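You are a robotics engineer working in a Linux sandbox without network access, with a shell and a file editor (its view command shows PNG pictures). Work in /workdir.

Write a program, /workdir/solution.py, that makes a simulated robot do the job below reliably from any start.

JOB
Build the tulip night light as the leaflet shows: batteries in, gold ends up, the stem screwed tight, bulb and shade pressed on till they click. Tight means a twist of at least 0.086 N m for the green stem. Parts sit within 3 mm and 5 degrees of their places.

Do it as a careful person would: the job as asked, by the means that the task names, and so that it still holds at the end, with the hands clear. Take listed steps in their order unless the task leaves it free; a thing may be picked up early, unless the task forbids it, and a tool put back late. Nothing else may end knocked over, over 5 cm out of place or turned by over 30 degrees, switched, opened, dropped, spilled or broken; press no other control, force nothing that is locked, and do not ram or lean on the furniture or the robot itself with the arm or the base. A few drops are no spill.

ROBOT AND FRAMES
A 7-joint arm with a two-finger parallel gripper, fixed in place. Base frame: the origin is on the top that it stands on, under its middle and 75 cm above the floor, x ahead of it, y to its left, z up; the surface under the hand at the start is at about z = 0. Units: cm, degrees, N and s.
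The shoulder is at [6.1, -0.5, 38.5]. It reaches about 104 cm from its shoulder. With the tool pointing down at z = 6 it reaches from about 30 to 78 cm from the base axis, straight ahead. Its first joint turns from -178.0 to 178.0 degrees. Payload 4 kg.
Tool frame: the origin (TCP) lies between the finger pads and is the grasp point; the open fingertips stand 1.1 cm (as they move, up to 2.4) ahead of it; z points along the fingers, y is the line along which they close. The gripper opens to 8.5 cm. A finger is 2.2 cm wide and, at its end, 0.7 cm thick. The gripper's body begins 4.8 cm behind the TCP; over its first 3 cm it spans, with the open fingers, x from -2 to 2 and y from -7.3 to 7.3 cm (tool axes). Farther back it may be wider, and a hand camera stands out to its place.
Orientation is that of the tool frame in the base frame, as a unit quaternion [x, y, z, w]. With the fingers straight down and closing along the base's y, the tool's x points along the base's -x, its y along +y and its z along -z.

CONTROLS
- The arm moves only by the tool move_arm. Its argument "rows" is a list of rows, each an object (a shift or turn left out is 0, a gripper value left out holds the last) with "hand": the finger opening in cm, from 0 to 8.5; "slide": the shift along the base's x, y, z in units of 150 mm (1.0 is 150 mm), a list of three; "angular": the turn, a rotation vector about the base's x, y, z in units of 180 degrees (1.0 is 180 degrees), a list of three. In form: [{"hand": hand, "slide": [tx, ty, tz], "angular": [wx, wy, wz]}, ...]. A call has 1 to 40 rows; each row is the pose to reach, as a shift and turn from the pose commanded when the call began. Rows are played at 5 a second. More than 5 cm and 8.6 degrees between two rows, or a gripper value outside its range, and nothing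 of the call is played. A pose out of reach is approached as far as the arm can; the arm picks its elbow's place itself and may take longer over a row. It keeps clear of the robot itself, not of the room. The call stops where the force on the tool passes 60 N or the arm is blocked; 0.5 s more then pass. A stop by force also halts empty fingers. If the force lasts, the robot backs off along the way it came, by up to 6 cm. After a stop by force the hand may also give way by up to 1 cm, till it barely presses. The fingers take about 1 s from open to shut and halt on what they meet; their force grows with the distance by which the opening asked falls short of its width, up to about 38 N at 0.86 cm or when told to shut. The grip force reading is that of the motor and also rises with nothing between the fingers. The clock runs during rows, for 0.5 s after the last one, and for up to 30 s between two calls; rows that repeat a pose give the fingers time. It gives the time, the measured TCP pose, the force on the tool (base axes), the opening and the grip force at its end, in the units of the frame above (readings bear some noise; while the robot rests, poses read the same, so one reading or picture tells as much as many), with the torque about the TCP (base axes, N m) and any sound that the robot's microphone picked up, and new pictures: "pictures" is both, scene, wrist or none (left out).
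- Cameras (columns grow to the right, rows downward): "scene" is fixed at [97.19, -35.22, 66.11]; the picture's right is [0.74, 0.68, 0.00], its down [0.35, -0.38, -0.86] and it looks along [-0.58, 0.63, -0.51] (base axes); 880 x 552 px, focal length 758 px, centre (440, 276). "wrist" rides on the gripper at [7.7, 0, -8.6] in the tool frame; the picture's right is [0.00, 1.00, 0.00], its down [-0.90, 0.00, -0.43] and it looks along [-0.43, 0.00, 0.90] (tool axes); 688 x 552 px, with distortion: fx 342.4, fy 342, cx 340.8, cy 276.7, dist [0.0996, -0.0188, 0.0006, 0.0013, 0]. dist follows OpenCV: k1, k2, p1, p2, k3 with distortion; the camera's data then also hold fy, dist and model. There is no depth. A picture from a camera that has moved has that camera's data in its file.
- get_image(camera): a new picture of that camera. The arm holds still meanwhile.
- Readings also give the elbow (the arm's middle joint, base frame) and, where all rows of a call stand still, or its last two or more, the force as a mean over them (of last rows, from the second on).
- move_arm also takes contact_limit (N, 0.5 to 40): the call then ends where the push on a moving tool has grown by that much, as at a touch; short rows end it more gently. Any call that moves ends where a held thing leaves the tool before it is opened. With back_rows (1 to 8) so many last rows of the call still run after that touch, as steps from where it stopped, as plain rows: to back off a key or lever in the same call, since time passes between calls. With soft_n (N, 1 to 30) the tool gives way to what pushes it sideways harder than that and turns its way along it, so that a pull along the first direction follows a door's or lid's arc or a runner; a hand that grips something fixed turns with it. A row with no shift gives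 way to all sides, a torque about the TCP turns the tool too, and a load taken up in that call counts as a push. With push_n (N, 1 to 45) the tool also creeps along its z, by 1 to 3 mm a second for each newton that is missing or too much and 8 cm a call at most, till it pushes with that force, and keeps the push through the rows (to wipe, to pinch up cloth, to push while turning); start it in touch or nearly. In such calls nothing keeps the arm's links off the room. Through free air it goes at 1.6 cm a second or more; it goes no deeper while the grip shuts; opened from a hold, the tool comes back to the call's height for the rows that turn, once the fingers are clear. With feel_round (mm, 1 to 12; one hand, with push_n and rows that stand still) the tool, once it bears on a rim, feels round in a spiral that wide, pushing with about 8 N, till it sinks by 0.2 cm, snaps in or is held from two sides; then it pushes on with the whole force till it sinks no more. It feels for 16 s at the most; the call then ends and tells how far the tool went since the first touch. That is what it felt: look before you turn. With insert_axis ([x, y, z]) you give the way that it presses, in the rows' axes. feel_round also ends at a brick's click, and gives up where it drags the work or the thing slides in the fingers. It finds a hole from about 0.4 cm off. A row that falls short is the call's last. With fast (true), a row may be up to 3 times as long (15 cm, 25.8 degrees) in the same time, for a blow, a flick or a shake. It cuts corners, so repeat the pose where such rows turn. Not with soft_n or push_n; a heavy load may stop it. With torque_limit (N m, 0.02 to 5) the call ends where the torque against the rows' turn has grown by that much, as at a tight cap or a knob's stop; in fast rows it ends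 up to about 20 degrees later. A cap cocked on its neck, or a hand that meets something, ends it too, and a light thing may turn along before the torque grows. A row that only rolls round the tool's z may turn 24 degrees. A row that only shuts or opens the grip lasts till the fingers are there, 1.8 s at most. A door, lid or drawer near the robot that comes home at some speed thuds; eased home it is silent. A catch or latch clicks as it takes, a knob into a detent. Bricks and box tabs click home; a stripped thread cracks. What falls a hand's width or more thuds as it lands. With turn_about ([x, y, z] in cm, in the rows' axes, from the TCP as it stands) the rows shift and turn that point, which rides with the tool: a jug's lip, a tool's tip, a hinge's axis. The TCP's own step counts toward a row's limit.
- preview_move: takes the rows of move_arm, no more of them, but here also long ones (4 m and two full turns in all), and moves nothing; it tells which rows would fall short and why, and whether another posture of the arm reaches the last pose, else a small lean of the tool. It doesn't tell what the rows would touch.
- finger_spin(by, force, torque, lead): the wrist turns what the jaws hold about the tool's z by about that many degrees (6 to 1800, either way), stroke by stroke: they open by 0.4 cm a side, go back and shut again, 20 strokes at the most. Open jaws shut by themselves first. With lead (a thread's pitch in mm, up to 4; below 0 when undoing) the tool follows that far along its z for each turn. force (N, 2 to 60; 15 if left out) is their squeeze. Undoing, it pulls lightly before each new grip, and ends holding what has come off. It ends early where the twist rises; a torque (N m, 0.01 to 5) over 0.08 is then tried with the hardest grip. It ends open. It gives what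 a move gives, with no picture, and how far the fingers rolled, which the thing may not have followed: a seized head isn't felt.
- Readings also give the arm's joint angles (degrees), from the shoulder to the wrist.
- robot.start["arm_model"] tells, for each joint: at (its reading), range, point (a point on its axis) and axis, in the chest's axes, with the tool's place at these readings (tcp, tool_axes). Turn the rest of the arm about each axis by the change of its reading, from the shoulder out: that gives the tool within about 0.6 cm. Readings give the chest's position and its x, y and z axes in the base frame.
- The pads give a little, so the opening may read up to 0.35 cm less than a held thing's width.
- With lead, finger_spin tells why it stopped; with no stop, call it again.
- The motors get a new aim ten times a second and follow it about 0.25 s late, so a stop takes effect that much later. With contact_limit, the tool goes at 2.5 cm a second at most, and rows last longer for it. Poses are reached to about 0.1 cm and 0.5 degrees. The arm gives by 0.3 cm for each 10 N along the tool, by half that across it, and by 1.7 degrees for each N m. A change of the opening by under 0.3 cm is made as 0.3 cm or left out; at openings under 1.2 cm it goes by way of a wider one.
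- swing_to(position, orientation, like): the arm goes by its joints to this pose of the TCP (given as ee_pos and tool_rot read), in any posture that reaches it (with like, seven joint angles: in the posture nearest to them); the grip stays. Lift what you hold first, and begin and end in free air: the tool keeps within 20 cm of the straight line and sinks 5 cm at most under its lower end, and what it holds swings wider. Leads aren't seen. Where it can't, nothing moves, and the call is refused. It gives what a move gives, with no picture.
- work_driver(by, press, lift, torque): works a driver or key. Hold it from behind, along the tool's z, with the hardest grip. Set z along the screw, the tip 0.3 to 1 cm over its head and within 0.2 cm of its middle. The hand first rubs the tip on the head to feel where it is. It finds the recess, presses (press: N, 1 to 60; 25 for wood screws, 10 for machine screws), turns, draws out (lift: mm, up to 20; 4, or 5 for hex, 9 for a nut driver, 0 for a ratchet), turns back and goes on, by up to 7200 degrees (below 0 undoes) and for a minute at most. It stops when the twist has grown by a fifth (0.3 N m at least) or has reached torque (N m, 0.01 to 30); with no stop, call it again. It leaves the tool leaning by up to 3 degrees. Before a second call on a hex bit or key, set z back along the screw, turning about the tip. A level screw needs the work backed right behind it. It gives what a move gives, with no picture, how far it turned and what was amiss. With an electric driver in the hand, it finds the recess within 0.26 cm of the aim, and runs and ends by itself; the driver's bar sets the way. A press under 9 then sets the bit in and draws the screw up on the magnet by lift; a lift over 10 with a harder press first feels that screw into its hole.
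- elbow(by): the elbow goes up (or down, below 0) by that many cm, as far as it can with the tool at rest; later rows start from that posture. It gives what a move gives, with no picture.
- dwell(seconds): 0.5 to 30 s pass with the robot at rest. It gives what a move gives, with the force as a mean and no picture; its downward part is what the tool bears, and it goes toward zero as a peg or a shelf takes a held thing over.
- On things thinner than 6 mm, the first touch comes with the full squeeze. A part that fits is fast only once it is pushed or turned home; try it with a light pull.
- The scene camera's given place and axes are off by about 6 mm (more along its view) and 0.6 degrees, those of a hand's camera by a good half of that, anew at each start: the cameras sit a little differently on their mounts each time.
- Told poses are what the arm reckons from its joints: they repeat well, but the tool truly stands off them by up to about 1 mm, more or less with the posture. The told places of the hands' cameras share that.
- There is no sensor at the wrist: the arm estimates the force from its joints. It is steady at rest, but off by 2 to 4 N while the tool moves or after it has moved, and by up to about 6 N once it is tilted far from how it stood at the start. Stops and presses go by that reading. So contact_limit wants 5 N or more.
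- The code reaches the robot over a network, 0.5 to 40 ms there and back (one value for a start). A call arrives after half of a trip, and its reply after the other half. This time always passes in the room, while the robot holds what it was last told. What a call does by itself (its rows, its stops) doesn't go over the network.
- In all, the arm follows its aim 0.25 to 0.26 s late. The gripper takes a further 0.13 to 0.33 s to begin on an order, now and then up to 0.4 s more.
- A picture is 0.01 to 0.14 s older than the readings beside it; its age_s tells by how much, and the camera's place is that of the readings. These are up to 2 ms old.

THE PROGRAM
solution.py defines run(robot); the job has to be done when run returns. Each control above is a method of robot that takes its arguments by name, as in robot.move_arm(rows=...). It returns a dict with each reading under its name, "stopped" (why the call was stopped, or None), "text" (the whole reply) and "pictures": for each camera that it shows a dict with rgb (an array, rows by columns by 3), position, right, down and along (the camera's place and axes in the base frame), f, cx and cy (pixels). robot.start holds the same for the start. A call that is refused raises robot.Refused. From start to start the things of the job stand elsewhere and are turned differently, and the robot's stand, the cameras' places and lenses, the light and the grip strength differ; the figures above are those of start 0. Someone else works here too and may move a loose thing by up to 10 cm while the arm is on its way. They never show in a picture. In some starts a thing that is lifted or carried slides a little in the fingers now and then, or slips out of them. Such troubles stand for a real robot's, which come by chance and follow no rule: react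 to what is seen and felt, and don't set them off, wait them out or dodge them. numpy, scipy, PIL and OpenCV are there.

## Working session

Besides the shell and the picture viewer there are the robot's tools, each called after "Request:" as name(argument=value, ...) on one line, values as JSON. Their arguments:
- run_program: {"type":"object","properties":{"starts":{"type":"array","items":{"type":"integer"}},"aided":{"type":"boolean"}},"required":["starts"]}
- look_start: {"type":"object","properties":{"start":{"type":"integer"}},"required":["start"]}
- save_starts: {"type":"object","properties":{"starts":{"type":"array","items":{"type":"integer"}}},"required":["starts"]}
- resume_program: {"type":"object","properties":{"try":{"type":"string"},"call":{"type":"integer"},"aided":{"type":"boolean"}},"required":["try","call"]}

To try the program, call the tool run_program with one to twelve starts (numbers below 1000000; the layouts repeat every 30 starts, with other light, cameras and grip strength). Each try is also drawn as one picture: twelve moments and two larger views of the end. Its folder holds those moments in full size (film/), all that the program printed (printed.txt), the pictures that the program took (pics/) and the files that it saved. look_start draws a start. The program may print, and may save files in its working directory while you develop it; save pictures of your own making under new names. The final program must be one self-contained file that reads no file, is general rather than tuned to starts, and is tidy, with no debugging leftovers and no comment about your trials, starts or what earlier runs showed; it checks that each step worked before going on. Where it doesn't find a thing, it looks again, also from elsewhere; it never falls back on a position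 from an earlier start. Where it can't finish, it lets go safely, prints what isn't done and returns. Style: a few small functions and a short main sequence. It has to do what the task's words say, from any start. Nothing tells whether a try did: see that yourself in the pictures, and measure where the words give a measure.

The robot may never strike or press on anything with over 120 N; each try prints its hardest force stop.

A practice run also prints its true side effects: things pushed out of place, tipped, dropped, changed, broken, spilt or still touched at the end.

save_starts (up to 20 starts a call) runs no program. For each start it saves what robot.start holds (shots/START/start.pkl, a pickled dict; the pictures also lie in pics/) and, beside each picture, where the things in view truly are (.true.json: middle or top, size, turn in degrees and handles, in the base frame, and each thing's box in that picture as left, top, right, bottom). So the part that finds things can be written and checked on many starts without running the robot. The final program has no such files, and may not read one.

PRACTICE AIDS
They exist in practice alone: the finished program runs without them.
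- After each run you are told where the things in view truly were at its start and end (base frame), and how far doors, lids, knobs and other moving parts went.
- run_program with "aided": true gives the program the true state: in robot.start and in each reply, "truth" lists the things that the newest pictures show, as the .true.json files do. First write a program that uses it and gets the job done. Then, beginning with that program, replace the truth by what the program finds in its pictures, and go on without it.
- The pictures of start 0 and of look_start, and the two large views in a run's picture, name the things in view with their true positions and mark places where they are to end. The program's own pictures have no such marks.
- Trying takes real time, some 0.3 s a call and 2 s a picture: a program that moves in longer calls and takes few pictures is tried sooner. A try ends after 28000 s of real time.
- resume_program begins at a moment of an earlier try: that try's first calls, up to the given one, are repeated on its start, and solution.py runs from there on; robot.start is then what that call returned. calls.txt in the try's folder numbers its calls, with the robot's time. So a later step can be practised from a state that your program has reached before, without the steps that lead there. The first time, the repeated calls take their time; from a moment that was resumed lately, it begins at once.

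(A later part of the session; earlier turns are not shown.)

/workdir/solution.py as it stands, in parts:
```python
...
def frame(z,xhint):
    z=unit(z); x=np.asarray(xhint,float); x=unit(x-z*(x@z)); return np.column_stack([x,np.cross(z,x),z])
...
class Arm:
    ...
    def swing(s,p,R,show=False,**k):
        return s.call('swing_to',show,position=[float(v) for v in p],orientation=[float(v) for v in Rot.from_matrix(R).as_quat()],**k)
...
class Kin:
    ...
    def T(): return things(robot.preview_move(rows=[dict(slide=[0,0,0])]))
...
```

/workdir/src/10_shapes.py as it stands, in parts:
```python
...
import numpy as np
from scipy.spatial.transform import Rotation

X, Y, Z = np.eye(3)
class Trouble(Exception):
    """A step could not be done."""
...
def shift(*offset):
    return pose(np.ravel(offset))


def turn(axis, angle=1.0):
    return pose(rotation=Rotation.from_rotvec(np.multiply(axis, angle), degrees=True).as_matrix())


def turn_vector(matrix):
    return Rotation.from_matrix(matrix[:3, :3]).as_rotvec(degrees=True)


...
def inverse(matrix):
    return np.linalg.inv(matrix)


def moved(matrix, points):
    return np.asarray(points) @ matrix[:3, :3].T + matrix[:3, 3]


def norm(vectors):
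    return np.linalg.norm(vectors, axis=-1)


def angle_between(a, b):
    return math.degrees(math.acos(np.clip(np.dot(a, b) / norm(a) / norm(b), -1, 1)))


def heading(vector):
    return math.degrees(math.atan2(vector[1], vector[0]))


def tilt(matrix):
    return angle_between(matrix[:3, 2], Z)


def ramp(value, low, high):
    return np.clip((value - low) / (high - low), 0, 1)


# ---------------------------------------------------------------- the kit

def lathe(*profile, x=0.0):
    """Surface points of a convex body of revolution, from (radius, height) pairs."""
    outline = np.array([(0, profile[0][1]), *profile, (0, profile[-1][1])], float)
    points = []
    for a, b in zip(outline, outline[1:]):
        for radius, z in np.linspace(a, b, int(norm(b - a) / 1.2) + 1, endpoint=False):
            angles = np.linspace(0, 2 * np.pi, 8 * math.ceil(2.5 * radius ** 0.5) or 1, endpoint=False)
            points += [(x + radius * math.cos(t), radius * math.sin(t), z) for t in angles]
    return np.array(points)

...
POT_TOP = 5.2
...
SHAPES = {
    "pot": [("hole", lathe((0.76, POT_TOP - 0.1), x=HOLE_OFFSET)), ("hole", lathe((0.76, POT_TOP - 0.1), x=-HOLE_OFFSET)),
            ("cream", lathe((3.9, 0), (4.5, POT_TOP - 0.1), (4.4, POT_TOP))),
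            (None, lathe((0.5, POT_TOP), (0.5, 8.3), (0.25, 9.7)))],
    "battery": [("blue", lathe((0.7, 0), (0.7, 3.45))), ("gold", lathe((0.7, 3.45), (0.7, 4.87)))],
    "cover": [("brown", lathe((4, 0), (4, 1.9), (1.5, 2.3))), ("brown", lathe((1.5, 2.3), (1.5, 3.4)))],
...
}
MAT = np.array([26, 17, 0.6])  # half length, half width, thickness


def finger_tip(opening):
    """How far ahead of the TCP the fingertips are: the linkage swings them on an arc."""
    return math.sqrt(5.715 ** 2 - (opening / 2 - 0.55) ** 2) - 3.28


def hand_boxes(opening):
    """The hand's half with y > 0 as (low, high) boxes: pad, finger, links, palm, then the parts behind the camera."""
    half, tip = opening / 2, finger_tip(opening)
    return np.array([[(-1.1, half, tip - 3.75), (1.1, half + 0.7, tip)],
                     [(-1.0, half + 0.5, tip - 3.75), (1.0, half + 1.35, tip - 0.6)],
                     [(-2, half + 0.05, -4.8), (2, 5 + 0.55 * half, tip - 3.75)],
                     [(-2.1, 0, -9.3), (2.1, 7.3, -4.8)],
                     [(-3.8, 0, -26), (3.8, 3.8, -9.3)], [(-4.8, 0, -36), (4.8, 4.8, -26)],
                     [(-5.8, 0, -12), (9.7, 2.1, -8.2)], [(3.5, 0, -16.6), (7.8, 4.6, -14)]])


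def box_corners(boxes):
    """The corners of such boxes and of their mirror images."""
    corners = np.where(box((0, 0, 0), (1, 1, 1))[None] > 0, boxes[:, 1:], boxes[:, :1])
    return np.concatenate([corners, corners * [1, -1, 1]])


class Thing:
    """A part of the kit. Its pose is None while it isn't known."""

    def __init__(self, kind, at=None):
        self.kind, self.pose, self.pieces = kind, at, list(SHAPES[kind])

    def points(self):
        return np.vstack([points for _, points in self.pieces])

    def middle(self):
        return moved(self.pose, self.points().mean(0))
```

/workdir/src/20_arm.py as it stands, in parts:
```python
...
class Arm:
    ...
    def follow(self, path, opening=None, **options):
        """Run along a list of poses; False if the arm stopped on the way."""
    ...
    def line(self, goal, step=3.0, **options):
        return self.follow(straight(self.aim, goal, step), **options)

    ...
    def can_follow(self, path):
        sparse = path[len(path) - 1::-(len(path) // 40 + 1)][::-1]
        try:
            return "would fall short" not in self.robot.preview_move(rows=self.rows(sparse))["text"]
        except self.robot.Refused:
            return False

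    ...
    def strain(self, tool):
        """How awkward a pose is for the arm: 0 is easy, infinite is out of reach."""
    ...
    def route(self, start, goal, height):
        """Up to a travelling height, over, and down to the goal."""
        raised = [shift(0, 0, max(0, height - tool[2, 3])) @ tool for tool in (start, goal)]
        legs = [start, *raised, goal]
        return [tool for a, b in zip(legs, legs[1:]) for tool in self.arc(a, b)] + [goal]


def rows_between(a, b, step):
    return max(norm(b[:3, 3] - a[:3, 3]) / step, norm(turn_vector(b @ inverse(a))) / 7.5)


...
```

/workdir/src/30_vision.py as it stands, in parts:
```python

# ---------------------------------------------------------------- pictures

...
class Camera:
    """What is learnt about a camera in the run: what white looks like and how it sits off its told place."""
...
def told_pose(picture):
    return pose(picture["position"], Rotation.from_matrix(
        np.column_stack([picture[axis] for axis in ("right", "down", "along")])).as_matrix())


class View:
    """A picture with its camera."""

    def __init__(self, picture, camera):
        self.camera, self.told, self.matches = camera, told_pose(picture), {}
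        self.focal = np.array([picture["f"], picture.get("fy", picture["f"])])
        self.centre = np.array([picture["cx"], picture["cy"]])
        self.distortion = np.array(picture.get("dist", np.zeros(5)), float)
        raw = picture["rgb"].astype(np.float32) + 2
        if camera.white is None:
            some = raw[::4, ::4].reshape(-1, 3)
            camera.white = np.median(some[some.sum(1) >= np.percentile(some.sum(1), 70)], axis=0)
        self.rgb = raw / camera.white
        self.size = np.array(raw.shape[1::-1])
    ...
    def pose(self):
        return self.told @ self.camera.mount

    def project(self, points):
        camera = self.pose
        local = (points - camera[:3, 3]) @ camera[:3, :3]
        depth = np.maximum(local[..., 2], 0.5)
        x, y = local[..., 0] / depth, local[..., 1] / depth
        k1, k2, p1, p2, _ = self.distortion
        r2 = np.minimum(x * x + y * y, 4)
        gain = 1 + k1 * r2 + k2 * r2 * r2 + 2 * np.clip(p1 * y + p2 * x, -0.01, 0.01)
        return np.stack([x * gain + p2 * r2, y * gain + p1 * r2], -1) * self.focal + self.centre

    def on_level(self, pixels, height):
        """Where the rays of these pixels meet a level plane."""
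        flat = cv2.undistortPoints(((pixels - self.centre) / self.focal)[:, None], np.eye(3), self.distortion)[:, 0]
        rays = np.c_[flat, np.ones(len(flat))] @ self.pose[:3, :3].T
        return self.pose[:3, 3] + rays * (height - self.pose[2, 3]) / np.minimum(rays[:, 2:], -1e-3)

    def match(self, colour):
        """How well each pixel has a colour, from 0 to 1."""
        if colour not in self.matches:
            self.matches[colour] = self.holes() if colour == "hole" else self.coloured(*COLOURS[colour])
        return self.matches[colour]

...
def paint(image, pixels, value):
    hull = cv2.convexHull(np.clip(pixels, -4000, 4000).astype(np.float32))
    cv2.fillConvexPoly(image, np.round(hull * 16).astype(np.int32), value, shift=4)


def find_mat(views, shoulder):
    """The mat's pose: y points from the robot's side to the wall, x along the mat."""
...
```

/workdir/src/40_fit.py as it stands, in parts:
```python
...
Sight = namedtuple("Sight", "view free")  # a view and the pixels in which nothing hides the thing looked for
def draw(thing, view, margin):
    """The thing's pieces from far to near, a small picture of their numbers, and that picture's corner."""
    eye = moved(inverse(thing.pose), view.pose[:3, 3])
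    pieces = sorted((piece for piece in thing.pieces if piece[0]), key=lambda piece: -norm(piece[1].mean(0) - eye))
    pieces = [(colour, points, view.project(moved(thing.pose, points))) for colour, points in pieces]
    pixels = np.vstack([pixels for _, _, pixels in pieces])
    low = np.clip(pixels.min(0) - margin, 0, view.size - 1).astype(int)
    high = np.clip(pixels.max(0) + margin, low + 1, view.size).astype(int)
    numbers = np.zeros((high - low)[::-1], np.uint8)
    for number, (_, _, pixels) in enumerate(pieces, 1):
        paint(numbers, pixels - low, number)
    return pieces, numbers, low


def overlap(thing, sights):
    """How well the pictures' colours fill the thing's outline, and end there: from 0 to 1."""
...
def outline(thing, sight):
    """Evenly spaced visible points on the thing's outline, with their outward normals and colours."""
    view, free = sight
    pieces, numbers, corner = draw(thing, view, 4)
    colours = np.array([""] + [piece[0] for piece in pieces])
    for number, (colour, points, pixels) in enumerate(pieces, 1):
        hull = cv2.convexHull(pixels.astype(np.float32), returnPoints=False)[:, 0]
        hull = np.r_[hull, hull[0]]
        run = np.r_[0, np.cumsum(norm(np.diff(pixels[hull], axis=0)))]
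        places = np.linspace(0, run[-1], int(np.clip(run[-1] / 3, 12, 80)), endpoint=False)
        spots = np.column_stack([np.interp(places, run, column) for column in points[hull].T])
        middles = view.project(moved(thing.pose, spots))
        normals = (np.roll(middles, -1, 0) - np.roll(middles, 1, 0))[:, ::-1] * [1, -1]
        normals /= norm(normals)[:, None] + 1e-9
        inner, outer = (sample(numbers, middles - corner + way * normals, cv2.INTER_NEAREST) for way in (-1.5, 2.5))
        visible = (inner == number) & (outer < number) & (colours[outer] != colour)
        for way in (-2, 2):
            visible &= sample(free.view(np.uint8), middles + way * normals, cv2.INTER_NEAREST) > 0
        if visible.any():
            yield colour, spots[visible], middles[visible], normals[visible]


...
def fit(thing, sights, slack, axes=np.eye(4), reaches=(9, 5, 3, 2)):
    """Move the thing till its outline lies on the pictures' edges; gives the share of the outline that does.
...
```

```bash
cd /workdir && python3 - <<'E'
s=open('src/10_shapes.py').read()
s=s.replace("from scipy.spatial.transform import Rotation\n","from scipy.spatial import cKDTree\nfrom scipy.spatial.transform import Rotation\n")
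s=s.replace('''def ramp(value, low, high):
    return np.clip((value - low) / (high - low), 0, 1)
''','''def ramp(value, low, high):
    return np.clip((value - low) / (high - low), 0, 1)


def cheapest(options, surcharge):
    """The best of (cost, option) pairs, working out the slow surcharge only where it matters; (inf, None) if none."""
    best = math.inf, None
    for cost, option in sorted(options, key=lambda pair: pair[0]):
        if cost >= best[0]:
            break
        cost += surcharge(option)
        if cost < best[0]:
            best = cost, option
    return best
''')
s=s.replace('(None, lathe((0.5, POT_TOP)','("", lathe((0.5, POT_TOP)')
s=s.replace('''MAT = np.array([26, 17, 0.6])  # half length, half width, thickness
''','''MAT = np.array([26, 17, 0.6])  # half length, half width, thickness

# The ways in which a part can lie when it doesn't stand, as turn vectors.
RESTS = {"battery": [90 * Y, 180 * Y], "stem": [96 * Y], "ring": [91 * X, 58 * Y], "bulb": [104 * Y],
         "shade": [60 * Y, 90 * Y, 109 * Y, 180 * Y]}

# Where the pads take a thing (z: the way they come, y: they close), its width there, how far the fingertips
# reach past that place, and the step by which the hand may be turned round it. The first hold is for mounting.
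Hold = namedtuple("Hold", "site width depth step")


def round_hold(height, width, depth, step=15):
    return Hold(shift(0, 0, height) @ turn(X, 180), width, depth, step)


HOLDS = {
    "pot": [round_hold(7.0, 1.0, 1.1)],
    "battery": [round_hold(3.9, 1.4, 1.1), round_hold(2.7, 1.4, 1.1)],
    "cover": [round_hold(3.05, 3.05, 0.5)],
    "stem": [round_hold(6.2, 1.2, 1.1), round_hold(3.8, 1.2, 1.1)],
    "ring": [round_hold(1.6, 2.4, 0.7, 180)] + [
        Hold(turn(Z, side) @ shift(3.2, 0, 4.0) @ turn(Y, -138) @ turn(Z, 90), 0.25, 1.1, 180) for side in (0, 180)],
    "bulb": [round_hold(1.7, 1.8, 1.0)],
    "shade": [round_hold(1.9, 4.6, 0.9)],
}
''')
a=s.index('class Thing:')
s=s[:a]+'''class Thing:
    """A part of the kit, with the latest sights of it. Its pose is None while it isn't known."""

    def __init__(self, kind):
        self.kind, self.pose, self.pieces, self.sights = kind, None, list(SHAPES[kind]), []

    def points(self):
        return np.vstack([points for _, points in self.pieces])

    def body(self):
        return moved(self.pose, self.points())

    def middle(self):
        return self.body().mean(0)

    def attitudes(self):
        round_about = range(0, 360, 15)
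        upright = round_about if self.kind in ("pot", "ring", "stand") else [0]
        return [[turn(Z, yaw) for yaw in upright]] + [
            [turn(Z, yaw) @ turn(rest) for yaw in (round_about if norm(rest) < 180 else [0])]
            for rest in RESTS.get(self.kind, [])]
'''
open('src/10_shapes.py','w').write(s)
s=open('src/40_fit.py').read()
s=s.replace("pieces = sorted((piece for piece in thing.pieces if piece[0]), key=","pieces = sorted(thing.pieces, key=")
s=s.replace("        if visible.any():\n","        if colour and visible.any():\n")
s+='''

def blobs(thing, sight, height):
    """Pixels at the middles of the patches that have the thing's first colour, and between neighbouring patches."""
    view, free = sight
    patches = (view.match(thing.pieces[0][0]) > 0.5) & free
    _, _, stats, middles = cv2.connectedComponentsWithStats(patches.view(np.uint8))
    scales = view.focal[0] / norm(view.on_level(middles, height) - view.pose[:3, 3])
    kept = [n for n in np.argsort(-stats[:, 4]) if n and 0.4 < stats[n, 4] / scales[n] ** 2 < 150][:25]
    return [(middles[a] + middles[b]) / 2 for a, b in itertools.combinations_with_replacement(kept, 2)
            if norm(middles[a] - middles[b]) < 5.5 * scales[a]]
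'''
open('src/40_fit.py','w').write(s)
s=open('src/30_vision.py').read()
s=s.replace('''    """A picture with its camera."""

    def __init__(self, picture, camera):
        self.camera, self.told, self.matches = camera, told_pose(picture), {}
''','''    """A picture with its camera, and the corners of the boxes that the hand filled when it was taken."""

    def __init__(self, picture, camera, hand=()):
        self.camera, self.told, self.hand, self.matches = camera, told_pose(picture), hand, {}
''')
open('src/30_vision.py','w').write(s)
E
cat > src/50_bench.py <<'E'


# ---------------------------------------------------------------- the table and what is on it

SEEN = 0.5  # the overlap from which a thing counts as seen
FLOOR = 11.5  # hand and load travel above this height, clear of any loose part


class Table:
    """The mat and the things on and around it."""

    def __init__(self, mat, things):
        self.mat, self.things = mat, things

    def inside(self, points):
        """How far points are inside the mat's edge."""
        return np.min(MAT[:2] - np.abs(moved(inverse(self.mat), points)[..., :2]), axis=-1)

    def ground(self, points, margin=0.0):
        return MAT[2] * (self.inside(points) > -margin)

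    def in_area(self, point):
        return self.inside(point) > -24 and moved(inverse(self.mat), point)[1] < MAT[1] + 5

    def known(self, *but):
        return [thing for thing in self.things if thing.pose is not None and thing not in but]

    def obstacles(self, *but):
        return np.vstack([[[0, 0, -100]]] + [thing.body() for thing in self.known(*but)])

    def near_furniture(self, points):
        """A cost for points near the leaflet, which leans behind the mat, or the trolley to the mat's left."""
        x, y, z = moved(inverse(self.mat), points).T
        leaflet = np.minimum(MAT[1] + 1.4 + 0.53 * z, 33) - y
        trolley = np.maximum(x + MAT[0] + 15, -4.5 - y)
        return sum(max(0, 1 - distance.min() / 5) ** 2 for distance in (leaflet, trolley))

    def sight(self, view, thing):
        """The view, less the hand and what may stand before the thing or be taken for it."""
        eye, bodies = view.pose[:3, 3], list(view.hand)
        for other in self.known(thing):
            alike = thing.pose is None or other.pieces[0][0] == thing.pieces[0][0]
            if alike or norm(other.middle() - eye) < norm(thing.middle() - eye):
                bodies += [moved(other.pose, points) for _, points in other.pieces]
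        hidden = np.zeros(view.size[::-1], np.uint8)
        for body in bodies:
            if view.depth(body).max() > 1:
                paint(hidden, view.project(body), 1)
        return Sight(view, cv2.dilate(hidden, np.ones((5, 5), np.uint8)) == 0)

    def guesses(self, thing, sights, attitudes):
        """Poses in these attitudes that put the thing, resting on the table, on a patch of its colour."""
        patch = np.vstack([points for colour, points in thing.pieces if colour == thing.pieces[0][0]]).mean(0)
        for sight in sights:
            lift = -moved(attitudes[0], thing.points())[:, 2].min()
            height = lift + moved(attitudes[0], patch)[2]
            for pixel in blobs(thing, sight, height):
                ground = self.ground(sight.view.on_level(pixel[None], height)[0])
                place = sight.view.on_level(pixel[None], height + ground)[0]
                if self.in_area(place):
                    yield from (shift(place - moved(attitude, patch)) @ attitude for attitude in attitudes)

    def search(self, thing, views):
        """Look for a thing anywhere in these views, standing or lying; gives by how much the best fit wins."""
        thing.pose = None
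        sights, fits = [self.sight(view, thing) for view in views], []
        for attitudes in thing.attitudes():
            tried = []
            for thing.pose in self.guesses(thing, sights, attitudes):
                tried.append((overlap(thing, sights), thing.pose))
            for score, thing.pose in sorted(tried, key=lambda pair: -pair[0])[:4]:
                if score > 0.2:
                    support = fit(thing, sights, (1, 1, 0.25, 4, 4, 15))
                    score = overlap(thing, sights)
                    fits += [(score + support, thing.pose)] if score > SEEN and support > 0.3 else []
        fits.sort(key=lambda pair: -pair[0])
        thing.pose, thing.sights = fits[0][1] if fits else None, sights
        rivals = [score for score, other in fits if angle_between(other[:3, 2], thing.pose[:3, 2]) > 30]
        return fits[0][0] - max(rivals, default=0) if fits else 0

    def refine(self, thing):
        """Fit a thing to its latest sights; one that stands flat is set exactly on the mat or the table."""
        fit(thing, thing.sights, (1, 1, 0.3, 3, 3, 10), reaches=(12, 6, 3, 2))
        foot, rim = thing.pose[:3, 3], norm(thing.points()[thing.points()[:, 2] == 0]).max()
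        flat = abs(self.inside(foot)) > rim + 0.5
        level = self.ground(foot) if flat else MAT[2] * (foot[2] > MAT[2] / 2)
        if tilt(thing.pose) < (12 if flat else 2.5) and abs(foot[2] - level) < 1:
            thing.pose = pose([*foot[:2], level], turn(Z, heading(thing.pose[:3, 0]))[:3, :3])
            fit(thing, thing.sights, (0.5, 0.5, 0.02, 0.3, 0.3, 5), reaches=(4, 2))

    def update(self, thing, view):
        """Take a new view of a thing into account; False if it isn't where it was."""
        before, sight = thing.pose, self.sight(view, thing)
        thing.sights = thing.sights[-2:] + [sight]
        self.refine(thing)
        if overlap(thing, [sight]) > SEEN + 0.1 and norm(thing.pose[:3, 3] - before[:3, 3]) < 1.5:
            return True
        self.search(thing, [view])
        return False
E
cat > src/60_hand.py <<'E'


# ---------------------------------------------------------------- looking and moving over the table

class Worker:
    """The arm with its camera, at the table. Grasp is the pose of the held thing in the tool frame."""

    def __init__(self, robot, things):
        self.robot, self.arm, self.camera = robot, Arm(robot), Camera()
        self.eye = inverse(self.arm.tool) @ told_pose(robot.start["pictures"]["wrist"])
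        self.scene = View(robot.start["pictures"]["scene"], Camera())
        self.table = Table(find_mat([self.scene], self.arm.shoulder)[0], things)
        self.held, self.grasp = None, None

    def outer_points(self, tool, opening, load=None):
        points = box_corners(hand_boxes(opening)).reshape(-1, 3)
        return moved(tool, points if load is None else np.vstack([points, load]))

    def load(self):
        return moved(self.grasp, self.held.points()) if self.held else None

    def crowding(self, tools, opening, obstacles, load=None, least=0.3):
        """A cost for how near hand and load come to things and furniture; infinite if nearer than least."""
        room = min(clearance(tool, opening, obstacles, load) for tool in tools)
        furniture = max(self.table.near_furniture(self.outer_points(tool, opening, load)) for tool in tools)
        return 4 * ramp(room, 2.5, 0) ** 2 + 4 * furniture if room >= least else math.inf

    def go(self, goal, opening=None):
        """Travel to a pose, as low as is safe."""
        start, load, obstacles = self.arm.aim, self.load(), self.table.obstacles(self.held)
        width = self.arm.width if opening is None else max(opening, self.arm.width)
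        least = min(2.5, *[clearance(tool, width, obstacles, load) - 0.2 for tool in (start, goal)])
        hang = max(tool[2, 3] - self.outer_points(tool, width, load)[:, 2].min() for tool in (start, goal))
        for height in np.arange(FLOOR + hang, 46, 3):
            path = self.arm.route(start, goal, height)
            if all(clearance(tool, width, obstacles, load) >= least for tool in path) and self.arm.can_follow(path):
                if not self.arm.follow(path, opening):
                    raise Trouble(f"the arm stopped on its way: {self.arm.state['stopped']}")
                return
        raise Trouble("no free way was found")

    def look(self):
        picture = self.robot.get_image(camera="wrist")["pictures"]["wrist"]
        tool = told_pose(picture) @ inverse(self.eye)
        if self.held:
            self.held.pose = tool @ self.grasp
        return View(picture, self.camera, moved(tool, box_corners(hand_boxes(self.arm.width)[:4])))

    def viewpoint(self, target, distance, slant, earlier=(), thing=None):
        """A pose from which the camera sees a point at about this slant, and unlike the earlier views."""
        bearing, options = heading(target - self.arm.shoulder), []
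        for lean, roll, pitch in itertools.product((-20, 0, 20, 40, 55), range(-120, 121, 30), (-20, 0, 20)):
            tool = turn(Z, bearing) @ turn(Y, -lean) @ DOWN @ turn(Z, roll) @ turn(Y, pitch)
            eye = tool @ self.eye
            tool = shift(target - distance * eye[:3, 2] - eye[:3, 3]) @ tool
            alike = sum(ramp(norm(turn_vector(inverse(view.told) @ eye)), 90, 0) for view in earlier)
            options.append((self.arm.strain(tool) + 6 * alike + ((angle_between(eye[:3, 2], -Z) - slant) / 15) ** 2
                            + (abs(lean) + abs(pitch)) / 60 + rows_between(self.arm.aim, tool, 4) / 15, tool))
        obstacles, others = self.table.obstacles(), self.table.obstacles(thing)

        def surcharge(tool):
            local = moved(inverse(tool @ self.eye), others)
            blocked = np.any((norm(local[:, :2]) < 2.5) & (local[:, 2] > 0) & (local[:, 2] < distance - 2))
            low = ramp(self.outer_points(tool, 8.5)[:, 2].min(), FLOOR, 0)
            return self.crowding([tool], 8.5, obstacles, least=2.5) + 4 * blocked + 40 * low

        tool = cheapest(options, surcharge)[1]
        if tool is None:
            raise Trouble("a place can't be looked at")
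        return tool

    def look_at(self, target, distance, slant=25, earlier=(), thing=None):
        self.go(self.viewpoint(target, distance, slant, earlier, thing), 8.5)
        return self.look()

    def find(self, thing, near=None):
        """Look round till a thing is found: first where it was last, then all over the table."""
        places = [moved(self.table.mat, [x, y, 0]) for x, y in ((-13, 0), (13, 0), (25, -18), (0, -22), (-25, -12))]
        views = []
        for place in ([] if near is None else [[*near[:2], 2]] * 2) + places:
            views.append(self.look_at(np.array(place), 42, earlier=views[-1:]))
            self.table.search(thing, views[-1:])
            if thing.pose is not None:
                return
        raise Trouble(f"the {thing.kind} was not found")

    def inspect(self, thing):
        """Look closely at a thing, from more sides while it is unclear how it lies."""
        views, last = [], None
        for _ in range(5):
            if thing.pose is None:
                self.find(thing, last)
                views = []
            last = thing.middle()
            views.append(self.look_at(last, 27, 35, views, thing))
            older = [sight.view for sight in thing.sights[-2:]]
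            lead = self.table.search(thing, older + views[-1:])
            if thing.pose is None or overlap(thing, thing.sights[-1:]) < SEEN:
                lead = min(self.table.search(thing, views[-1:]), 0)
            if lead > 0.08 or thing.pose is not None and len(views) > 2:
                return self.table.refine(thing)
        raise Trouble(f"the {thing.kind} can't be seen clearly")


def clearance(tool, opening, obstacles, load=None):
    """The least distance from the hand, and from its load (points in the tool frame), to any obstacle point."""
    local = moved(inverse(tool), obstacles)
    local = local[np.abs(local[:, :2]).max(1) < 13]
    if not len(local):
        return 3.0
    boxes, folded = hand_boxes(opening), np.c_[local[:, 0], np.abs(local[:, 1]), local[:, 2]]
    room = norm(np.maximum(np.maximum(boxes[:, :1] - folded, folded - boxes[:, 1:]), 0)).min()
    return min(3.0, room if load is None else min(room, cKDTree(local).query(load, distance_upper_bound=3)[0].min()))
E
python3 - <<'E'
s=open('/workdir/src/30_vision.py').read()
s=s.replace('''    def project(self, points):''','''    def depth(self, points):
        return (points - self.pose[:3, 3]) @ self.pose[:3, 2]

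    def project(self, points):''')
open('/workdir/src/30_vision.py','w').write(s)
E
cat > dev/proxy.py <<'E'


# ---- development only
import pickle, time, traceback
np.set_printoptions(precision=2, suppress=True, linewidth=200)
def LOG(*a):
    with open('log.txt','a') as f: print(*a,file=f)
class Proxy:
    def __init__(s,robot):
        s._r=robot; s.start=robot.start; s.Refused=robot.Refused; s.n=0; s.rec=[]; s.truth=robot.start.get('truth'); s.last=robot.start
        s._keep('start',{},robot.start)
    def _keep(s,name,k,r):
        d={a:b for a,b in r.items() if a!='pictures'}; d['pictures']={}
        for c,p in (r.get('pictures') or {}).items():
            q=dict(p); q['png']=cv2.imencode('.png',q.pop('rgb'))[1]; d['pictures'][c]=q
        d['state']={a:s.last[a] for a in ('ee_pos','tool_rot','gripper_width','time')}
        with open('rec.pkl','ab') as f: pickle.dump((s.n,name,k,d),f)
    def __getattr__(s,name):
        def f(**k):
            try: r=getattr(s._r,name)(**k)
            except s.Refused as e:
                LOG(s.n,name,'REFUSED',e); raise
            s.n+=1
            if r.get('truth'): s.truth=r['truth']
            if 'ee_pos' in r: s.last=r
            s._keep(name,k,r)
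            if name=='preview_move':
                if 'would fall short' in r['text']: LOG(s.n,'preview',r['text'][:300].replace('\n',' '))
            elif name=='get_image': LOG(s.n,'picture')
            else:
                extra=[l for l in r['text'].split('\n') if not l.startswith(('time','ee_pos','tool_rot','contact_force:','moment:','gripper_','joint','elbow','chest','pictures'))]
                LOG(s.n,name,{a:(b if a!='rows' else len(b)) for a,b in k.items() if a not in('position','orientation','like')},'t%.0f'%r['time'],np.array(r['ee_pos']),'F',r['contact_force'],'w%.2f'%r['gripper_width'],'q',[round(q) for q in r['joint angles']],' | '.join(extra)[:260])
            return r
        return f
def true_things(truth):
    if isinstance(truth,dict): truth=truth.get('things',truth)
    return truth or []
HEIGHT=dict(pot=9.7,battery=5.0,cover=3.4,stem=10.0,ring=6.4,bulb=3.0,shade=5.3,stand=1.8)
def true_error(truth,thing):
    c=[x for x in true_things(truth) if x['name'].endswith(thing.kind) and (thing.kind!='stand' or 'battery' in x['name'])]
    if thing.pose is None: return '%s NONE %s'%(thing.kind,[x['centre'] for x in c])
    m=moved(thing.pose,[0,0,HEIGHT[thing.kind]/2])
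    s='%s %s tilt %.1f'%(thing.kind,m,tilt(thing.pose))
    if not c: return s
    x=min(c,key=lambda x:norm(m-x['centre']))
    return s+' ERR %s true tilt %.0f'%(m-x['centre'],x['tilt'])+(' dyaw %.0f'%((heading(thing.pose[:,0])-x['yaw']+90)%180-90) if thing.kind in('pot','ring') else '')
E
cat > dev/build.sh <<'E'
#!/bin/bash
# build.sh [dev main file]: concatenates the parts into solution.py
cd /workdir
if [ -n "$1" ]; then cat src/*.py dev/proxy.py "$@" > solution.py; else cat src/*.py > solution.py; fi
python3 -m py_compile solution.py && wc -l solution.py
E
chmod +x dev/build.sh
cat > dev/m1.py <<'E'
def run(robot):
    R=Proxy(robot)
    try:
        things=[Thing(k) for k in ('pot','stand','cover','shade','stem','ring','battery','battery','bulb')]
        w=Worker(R,things); arm=w.arm; T=w.table
        places=[moved(T.mat,[x,0,0]) for x in (-12,12)]
        first=w.viewpoint(places[0],50,15)
        arm.line(pose([*moved(T.mat,[0,-10,0])[:2],max(arm.aim[2,3],33)],arm.aim[:3,:3]),4)
        arm.swing(first)
        views=[w.look(),w.look_at(places[1],50,15)]
        T.mat,sc=find_mat(views,arm.shoulder); LOG('mat',T.mat[:2,3],heading(T.mat[:,0]),sc,[x for x in true_things(R.truth) if x['name'].endswith('mat')])
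        for t in things:
            t0=time.process_time(); lead=T.search(t,views); LOG('survey',true_error(R.truth,t),'lead %.2f'%lead,'%.1fs'%(time.process_time()-t0))
        # data from true places
        tr=[x for x in true_things(robot.start.get('truth'))+true_things(R.truth)]
        seen=[]
        for x in true_things(R.truth):
            k=x['name'].split()[-1]
            if k not in HOLDS: continue
            vs=[]
            for d,sl in ([(24,20),(30,35),(24,25),(32,30)] if k=='pot' else [(27,35),(22,25)]):
                try: vs.append(w.look_at(np.array(x['centre']),d,sl,vs))
                except Trouble as e: LOG('TROUBLE',k,e)
    except Exception:
        LOG(traceback.format_exc()); print(traceback.format_exc()[-600:])
E
dev/build.sh dev/m1.py
```

```text
884 solution.py
```

Request:
run_program(starts=[3,17,26], aided=true)

```text
start 3: the program ran to its end; ended at 82 s after 69 calls; force stops 0; side effects: none; picture: runs/011_start3/film.png
truly, at the start (base frame, cm): cream lamp pot middle [29.9, 40.6, 5.5], turned 76.0 degrees; blue battery middle [41.4, 32.5, 3.1], turned -55.0 degrees; blue battery middle [41.4, 35.7, 3.1], turned 92.0 degrees; brown battery cover middle [36.6, 16.1, 2.3], turned 138.0 degrees; green leaf ring middle [69.2, 30.2, 3.8], turned -170.0 degrees; green stem middle [51.9, 28.6, 5.6], turned 95.0 degrees; white bulb middle [56.8, 19.4, 2.1], turned -14.0 degrees; purple tulip shade middle [46.9, 0.5, 2.3], turned 114.0 degrees; battery stand middle [31.0, 25.5, 1.5], turned 0.0 degrees; brown work mat middle [48.0, 29.5, 0.3], turned 0.0 degrees
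truly, at the end (base frame, cm): cream lamp pot middle [29.9, 40.6, 5.5], turned 76.0 degrees; blue battery middle [41.4, 32.5, 3.1], turned -55.0 degrees; blue battery middle [41.4, 35.7, 3.1], turned 92.0 degrees; brown battery cover middle [36.6, 16.1, 2.3], turned 138.0 degrees; green leaf ring middle [69.2, 30.2, 3.8], turned -170.0 degrees; green stem middle [51.9, 28.6, 5.6], turned 95.0 degrees; white bulb middle [56.8, 19.4, 2.1], turned -14.0 degrees; purple tulip shade middle [46.9, 0.5, 2.3], turned 114.0 degrees; brown work mat middle [48.0, 29.5, 0.3], turned 0.0 degrees; battery stand middle [31.0, 25.5, 1.5], turned 0.0 degrees
truly, parts that move: trolley castor turns from 0 (shut) to 360 (open) degrees: 0 at the start, 0 to 0 on the way, 0 at the end; trolley wheel turns from 0 (shut) to 360 (open) degrees: 0 at the start, 0 to 0 on the way, 0 at the end; trolley castor turns from 0 (shut) to 360 (open) degrees: 0 at the start, 0 to 0 on the way, 0 at the end; trolley castor turns from 0 (shut) to 360 (open) degrees: 0 at the start, 0 to 0 on the way, 0 at the end

start 17: the program ran to its end; ended at 81 s after 69 calls; force stops 0; side effects: lint roller was pushed out of place; trolley was pushed out of place; picture: runs/011_start17/film.png
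truly, at the start (base frame, cm): cream lamp pot middle [62.9, -16.2, 5.5], turned -9.0 degrees; blue battery middle [63.2, -29.7, 3.1], turned 139.0 degrees; blue battery middle [52.8, -32.6, 3.1], turned 132.0 degrees; brown battery cover middle [48.9, 3.0, 2.3], turned 43.0 degrees; green leaf ring middle [54.2, -23.9, 3.8], turned 168.0 degrees; green stem middle [57.8, -32.7, 5.6], turned 56.0 degrees; white bulb middle [77.2, -26.8, 2.1], turned 80.0 degrees; purple tulip shade middle [52.5, -48.1, 2.7], turned 93.0 degrees; battery stand middle [47.0, -10.9, 1.5], turned -45.0 degrees; brown work mat middle [61.9, -20.1, 0.3], turned -45.0 degrees
truly, at the end (base frame, cm): cream lamp pot middle [62.9, -16.2, 5.5], turned -9.0 degrees; blue battery middle [63.2, -29.7, 3.1], turned 139.0 degrees; blue battery middle [52.8, -32.6, 3.1], turned 132.0 degrees; brown battery cover middle [48.9, 3.0, 2.3], turned 43.0 degrees; green leaf ring middle [54.2, -23.9, 3.8], turned 168.0 degrees; green stem middle [57.8, -32.7, 5.6], turned 56.0 degrees; white bulb middle [77.2, -26.8, 2.1], turned 80.0 degrees; purple tulip shade middle [52.5, -48.1, 2.7], turned 93.0 degrees; brown work mat middle [61.9, -20.1, 0.3], turned -45.0 degrees; battery stand middle [47.0, -10.9, 1.5], turned -45.0 degrees
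truly, parts that move: trolley castor turns from 0 (shut) to 360 (open) degrees: 0 at the start, 0 to 0 on the way, 0 at the end; trolley wheel turns from 0 (shut) to 360 (open) degrees: 0 at the start, 0 to 0 on the way, 0 at the end; trolley castor turns from 0 (shut) to 360 (open) degrees: 0 at the start, 0 to 0 on the way, 0 at the end; trolley wheel turns from 0 (shut) to 360 (open) degrees: 0 at the start, 0 to 0 on the way, 0 at the end; trolley wheel turns from 0 (shut) to 360 (open) degrees: 0 at the start, 0 to 0 on the way, 0 at the end

start 26: the program ran to its end; ended at 80 s after 69 calls; force stops 0; side effects: none; picture: runs/011_start26/film.png
truly, at the start (base frame, cm): cream lamp pot middle [61.5, -13.8, 5.5], turned -95.0 degrees; blue battery middle [50.8, -22.5, 3.1], turned -83.0 degrees; blue battery middle [39.9, -6.9, 3.1], turned 37.0 degrees; brown battery cover middle [48.5, 2.2, 2.3], turned 154.0 degrees; green leaf ring middle [57.1, -33.6, 3.8], turned -86.0 degrees; green stem middle [90.3, -36.9, 1.7], turned 57.0 degrees; white bulb middle [67.5, -40.4, 2.1], turned -5.0 degrees; purple tulip shade middle [78.7, -20.6, 3.3], turned 32.0 degrees
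truly, at the end (base frame, cm): cream lamp pot middle [61.5, -13.8, 5.5], turned -95.0 degrees; blue battery middle [50.8, -22.5, 3.1], turned -83.0 degrees; blue battery middle [39.9, -6.9, 3.1], turned 37.0 degrees; brown battery cover middle [48.5, 2.2, 2.3], turned 154.0 degrees; green leaf ring middle [57.1, -33.6, 3.8], turned -86.0 degrees; green stem middle [90.3, -36.9, 1.7], turned 57.0 degrees; white bulb middle [67.5, -40.4, 2.1], turned -5.0 degrees; purple tulip shade middle [78.7, -20.6, 3.3], turned 32.0 degrees; brown work mat middle [61.1, -19.8, 0.3], turned -44.0 degrees; night light leaflet middle [79.5, 1.8, 13.3], turned -45.0 degrees; battery stand middle [46.2, -10.8, 1.5], turned -44.0 degrees; dark brown hand towel middle [105.3, -43.3, 1.3], its own corners [[120.5, -46.8, 0.3], [93.4, -59.9, 0.4], [100.4, -59.9, 0.4], [120.8, -50.1, 0.9]], 27% lying open
truly, parts that move: second white drawer unit drawer slides from 0 (shut) to 475 (open) mm: -0 at the start, -0 to -0 on the way, -0 at the end; trolley castor turns from 0 (shut) to 360 (open) degrees: 0 at the start, 0 to 0 on the way, 0 at the end; trolley wheel turns from 0 (shut) to 360 (open) degrees: 0 at the start, 0 to 0 on the way, 0 at the end
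```

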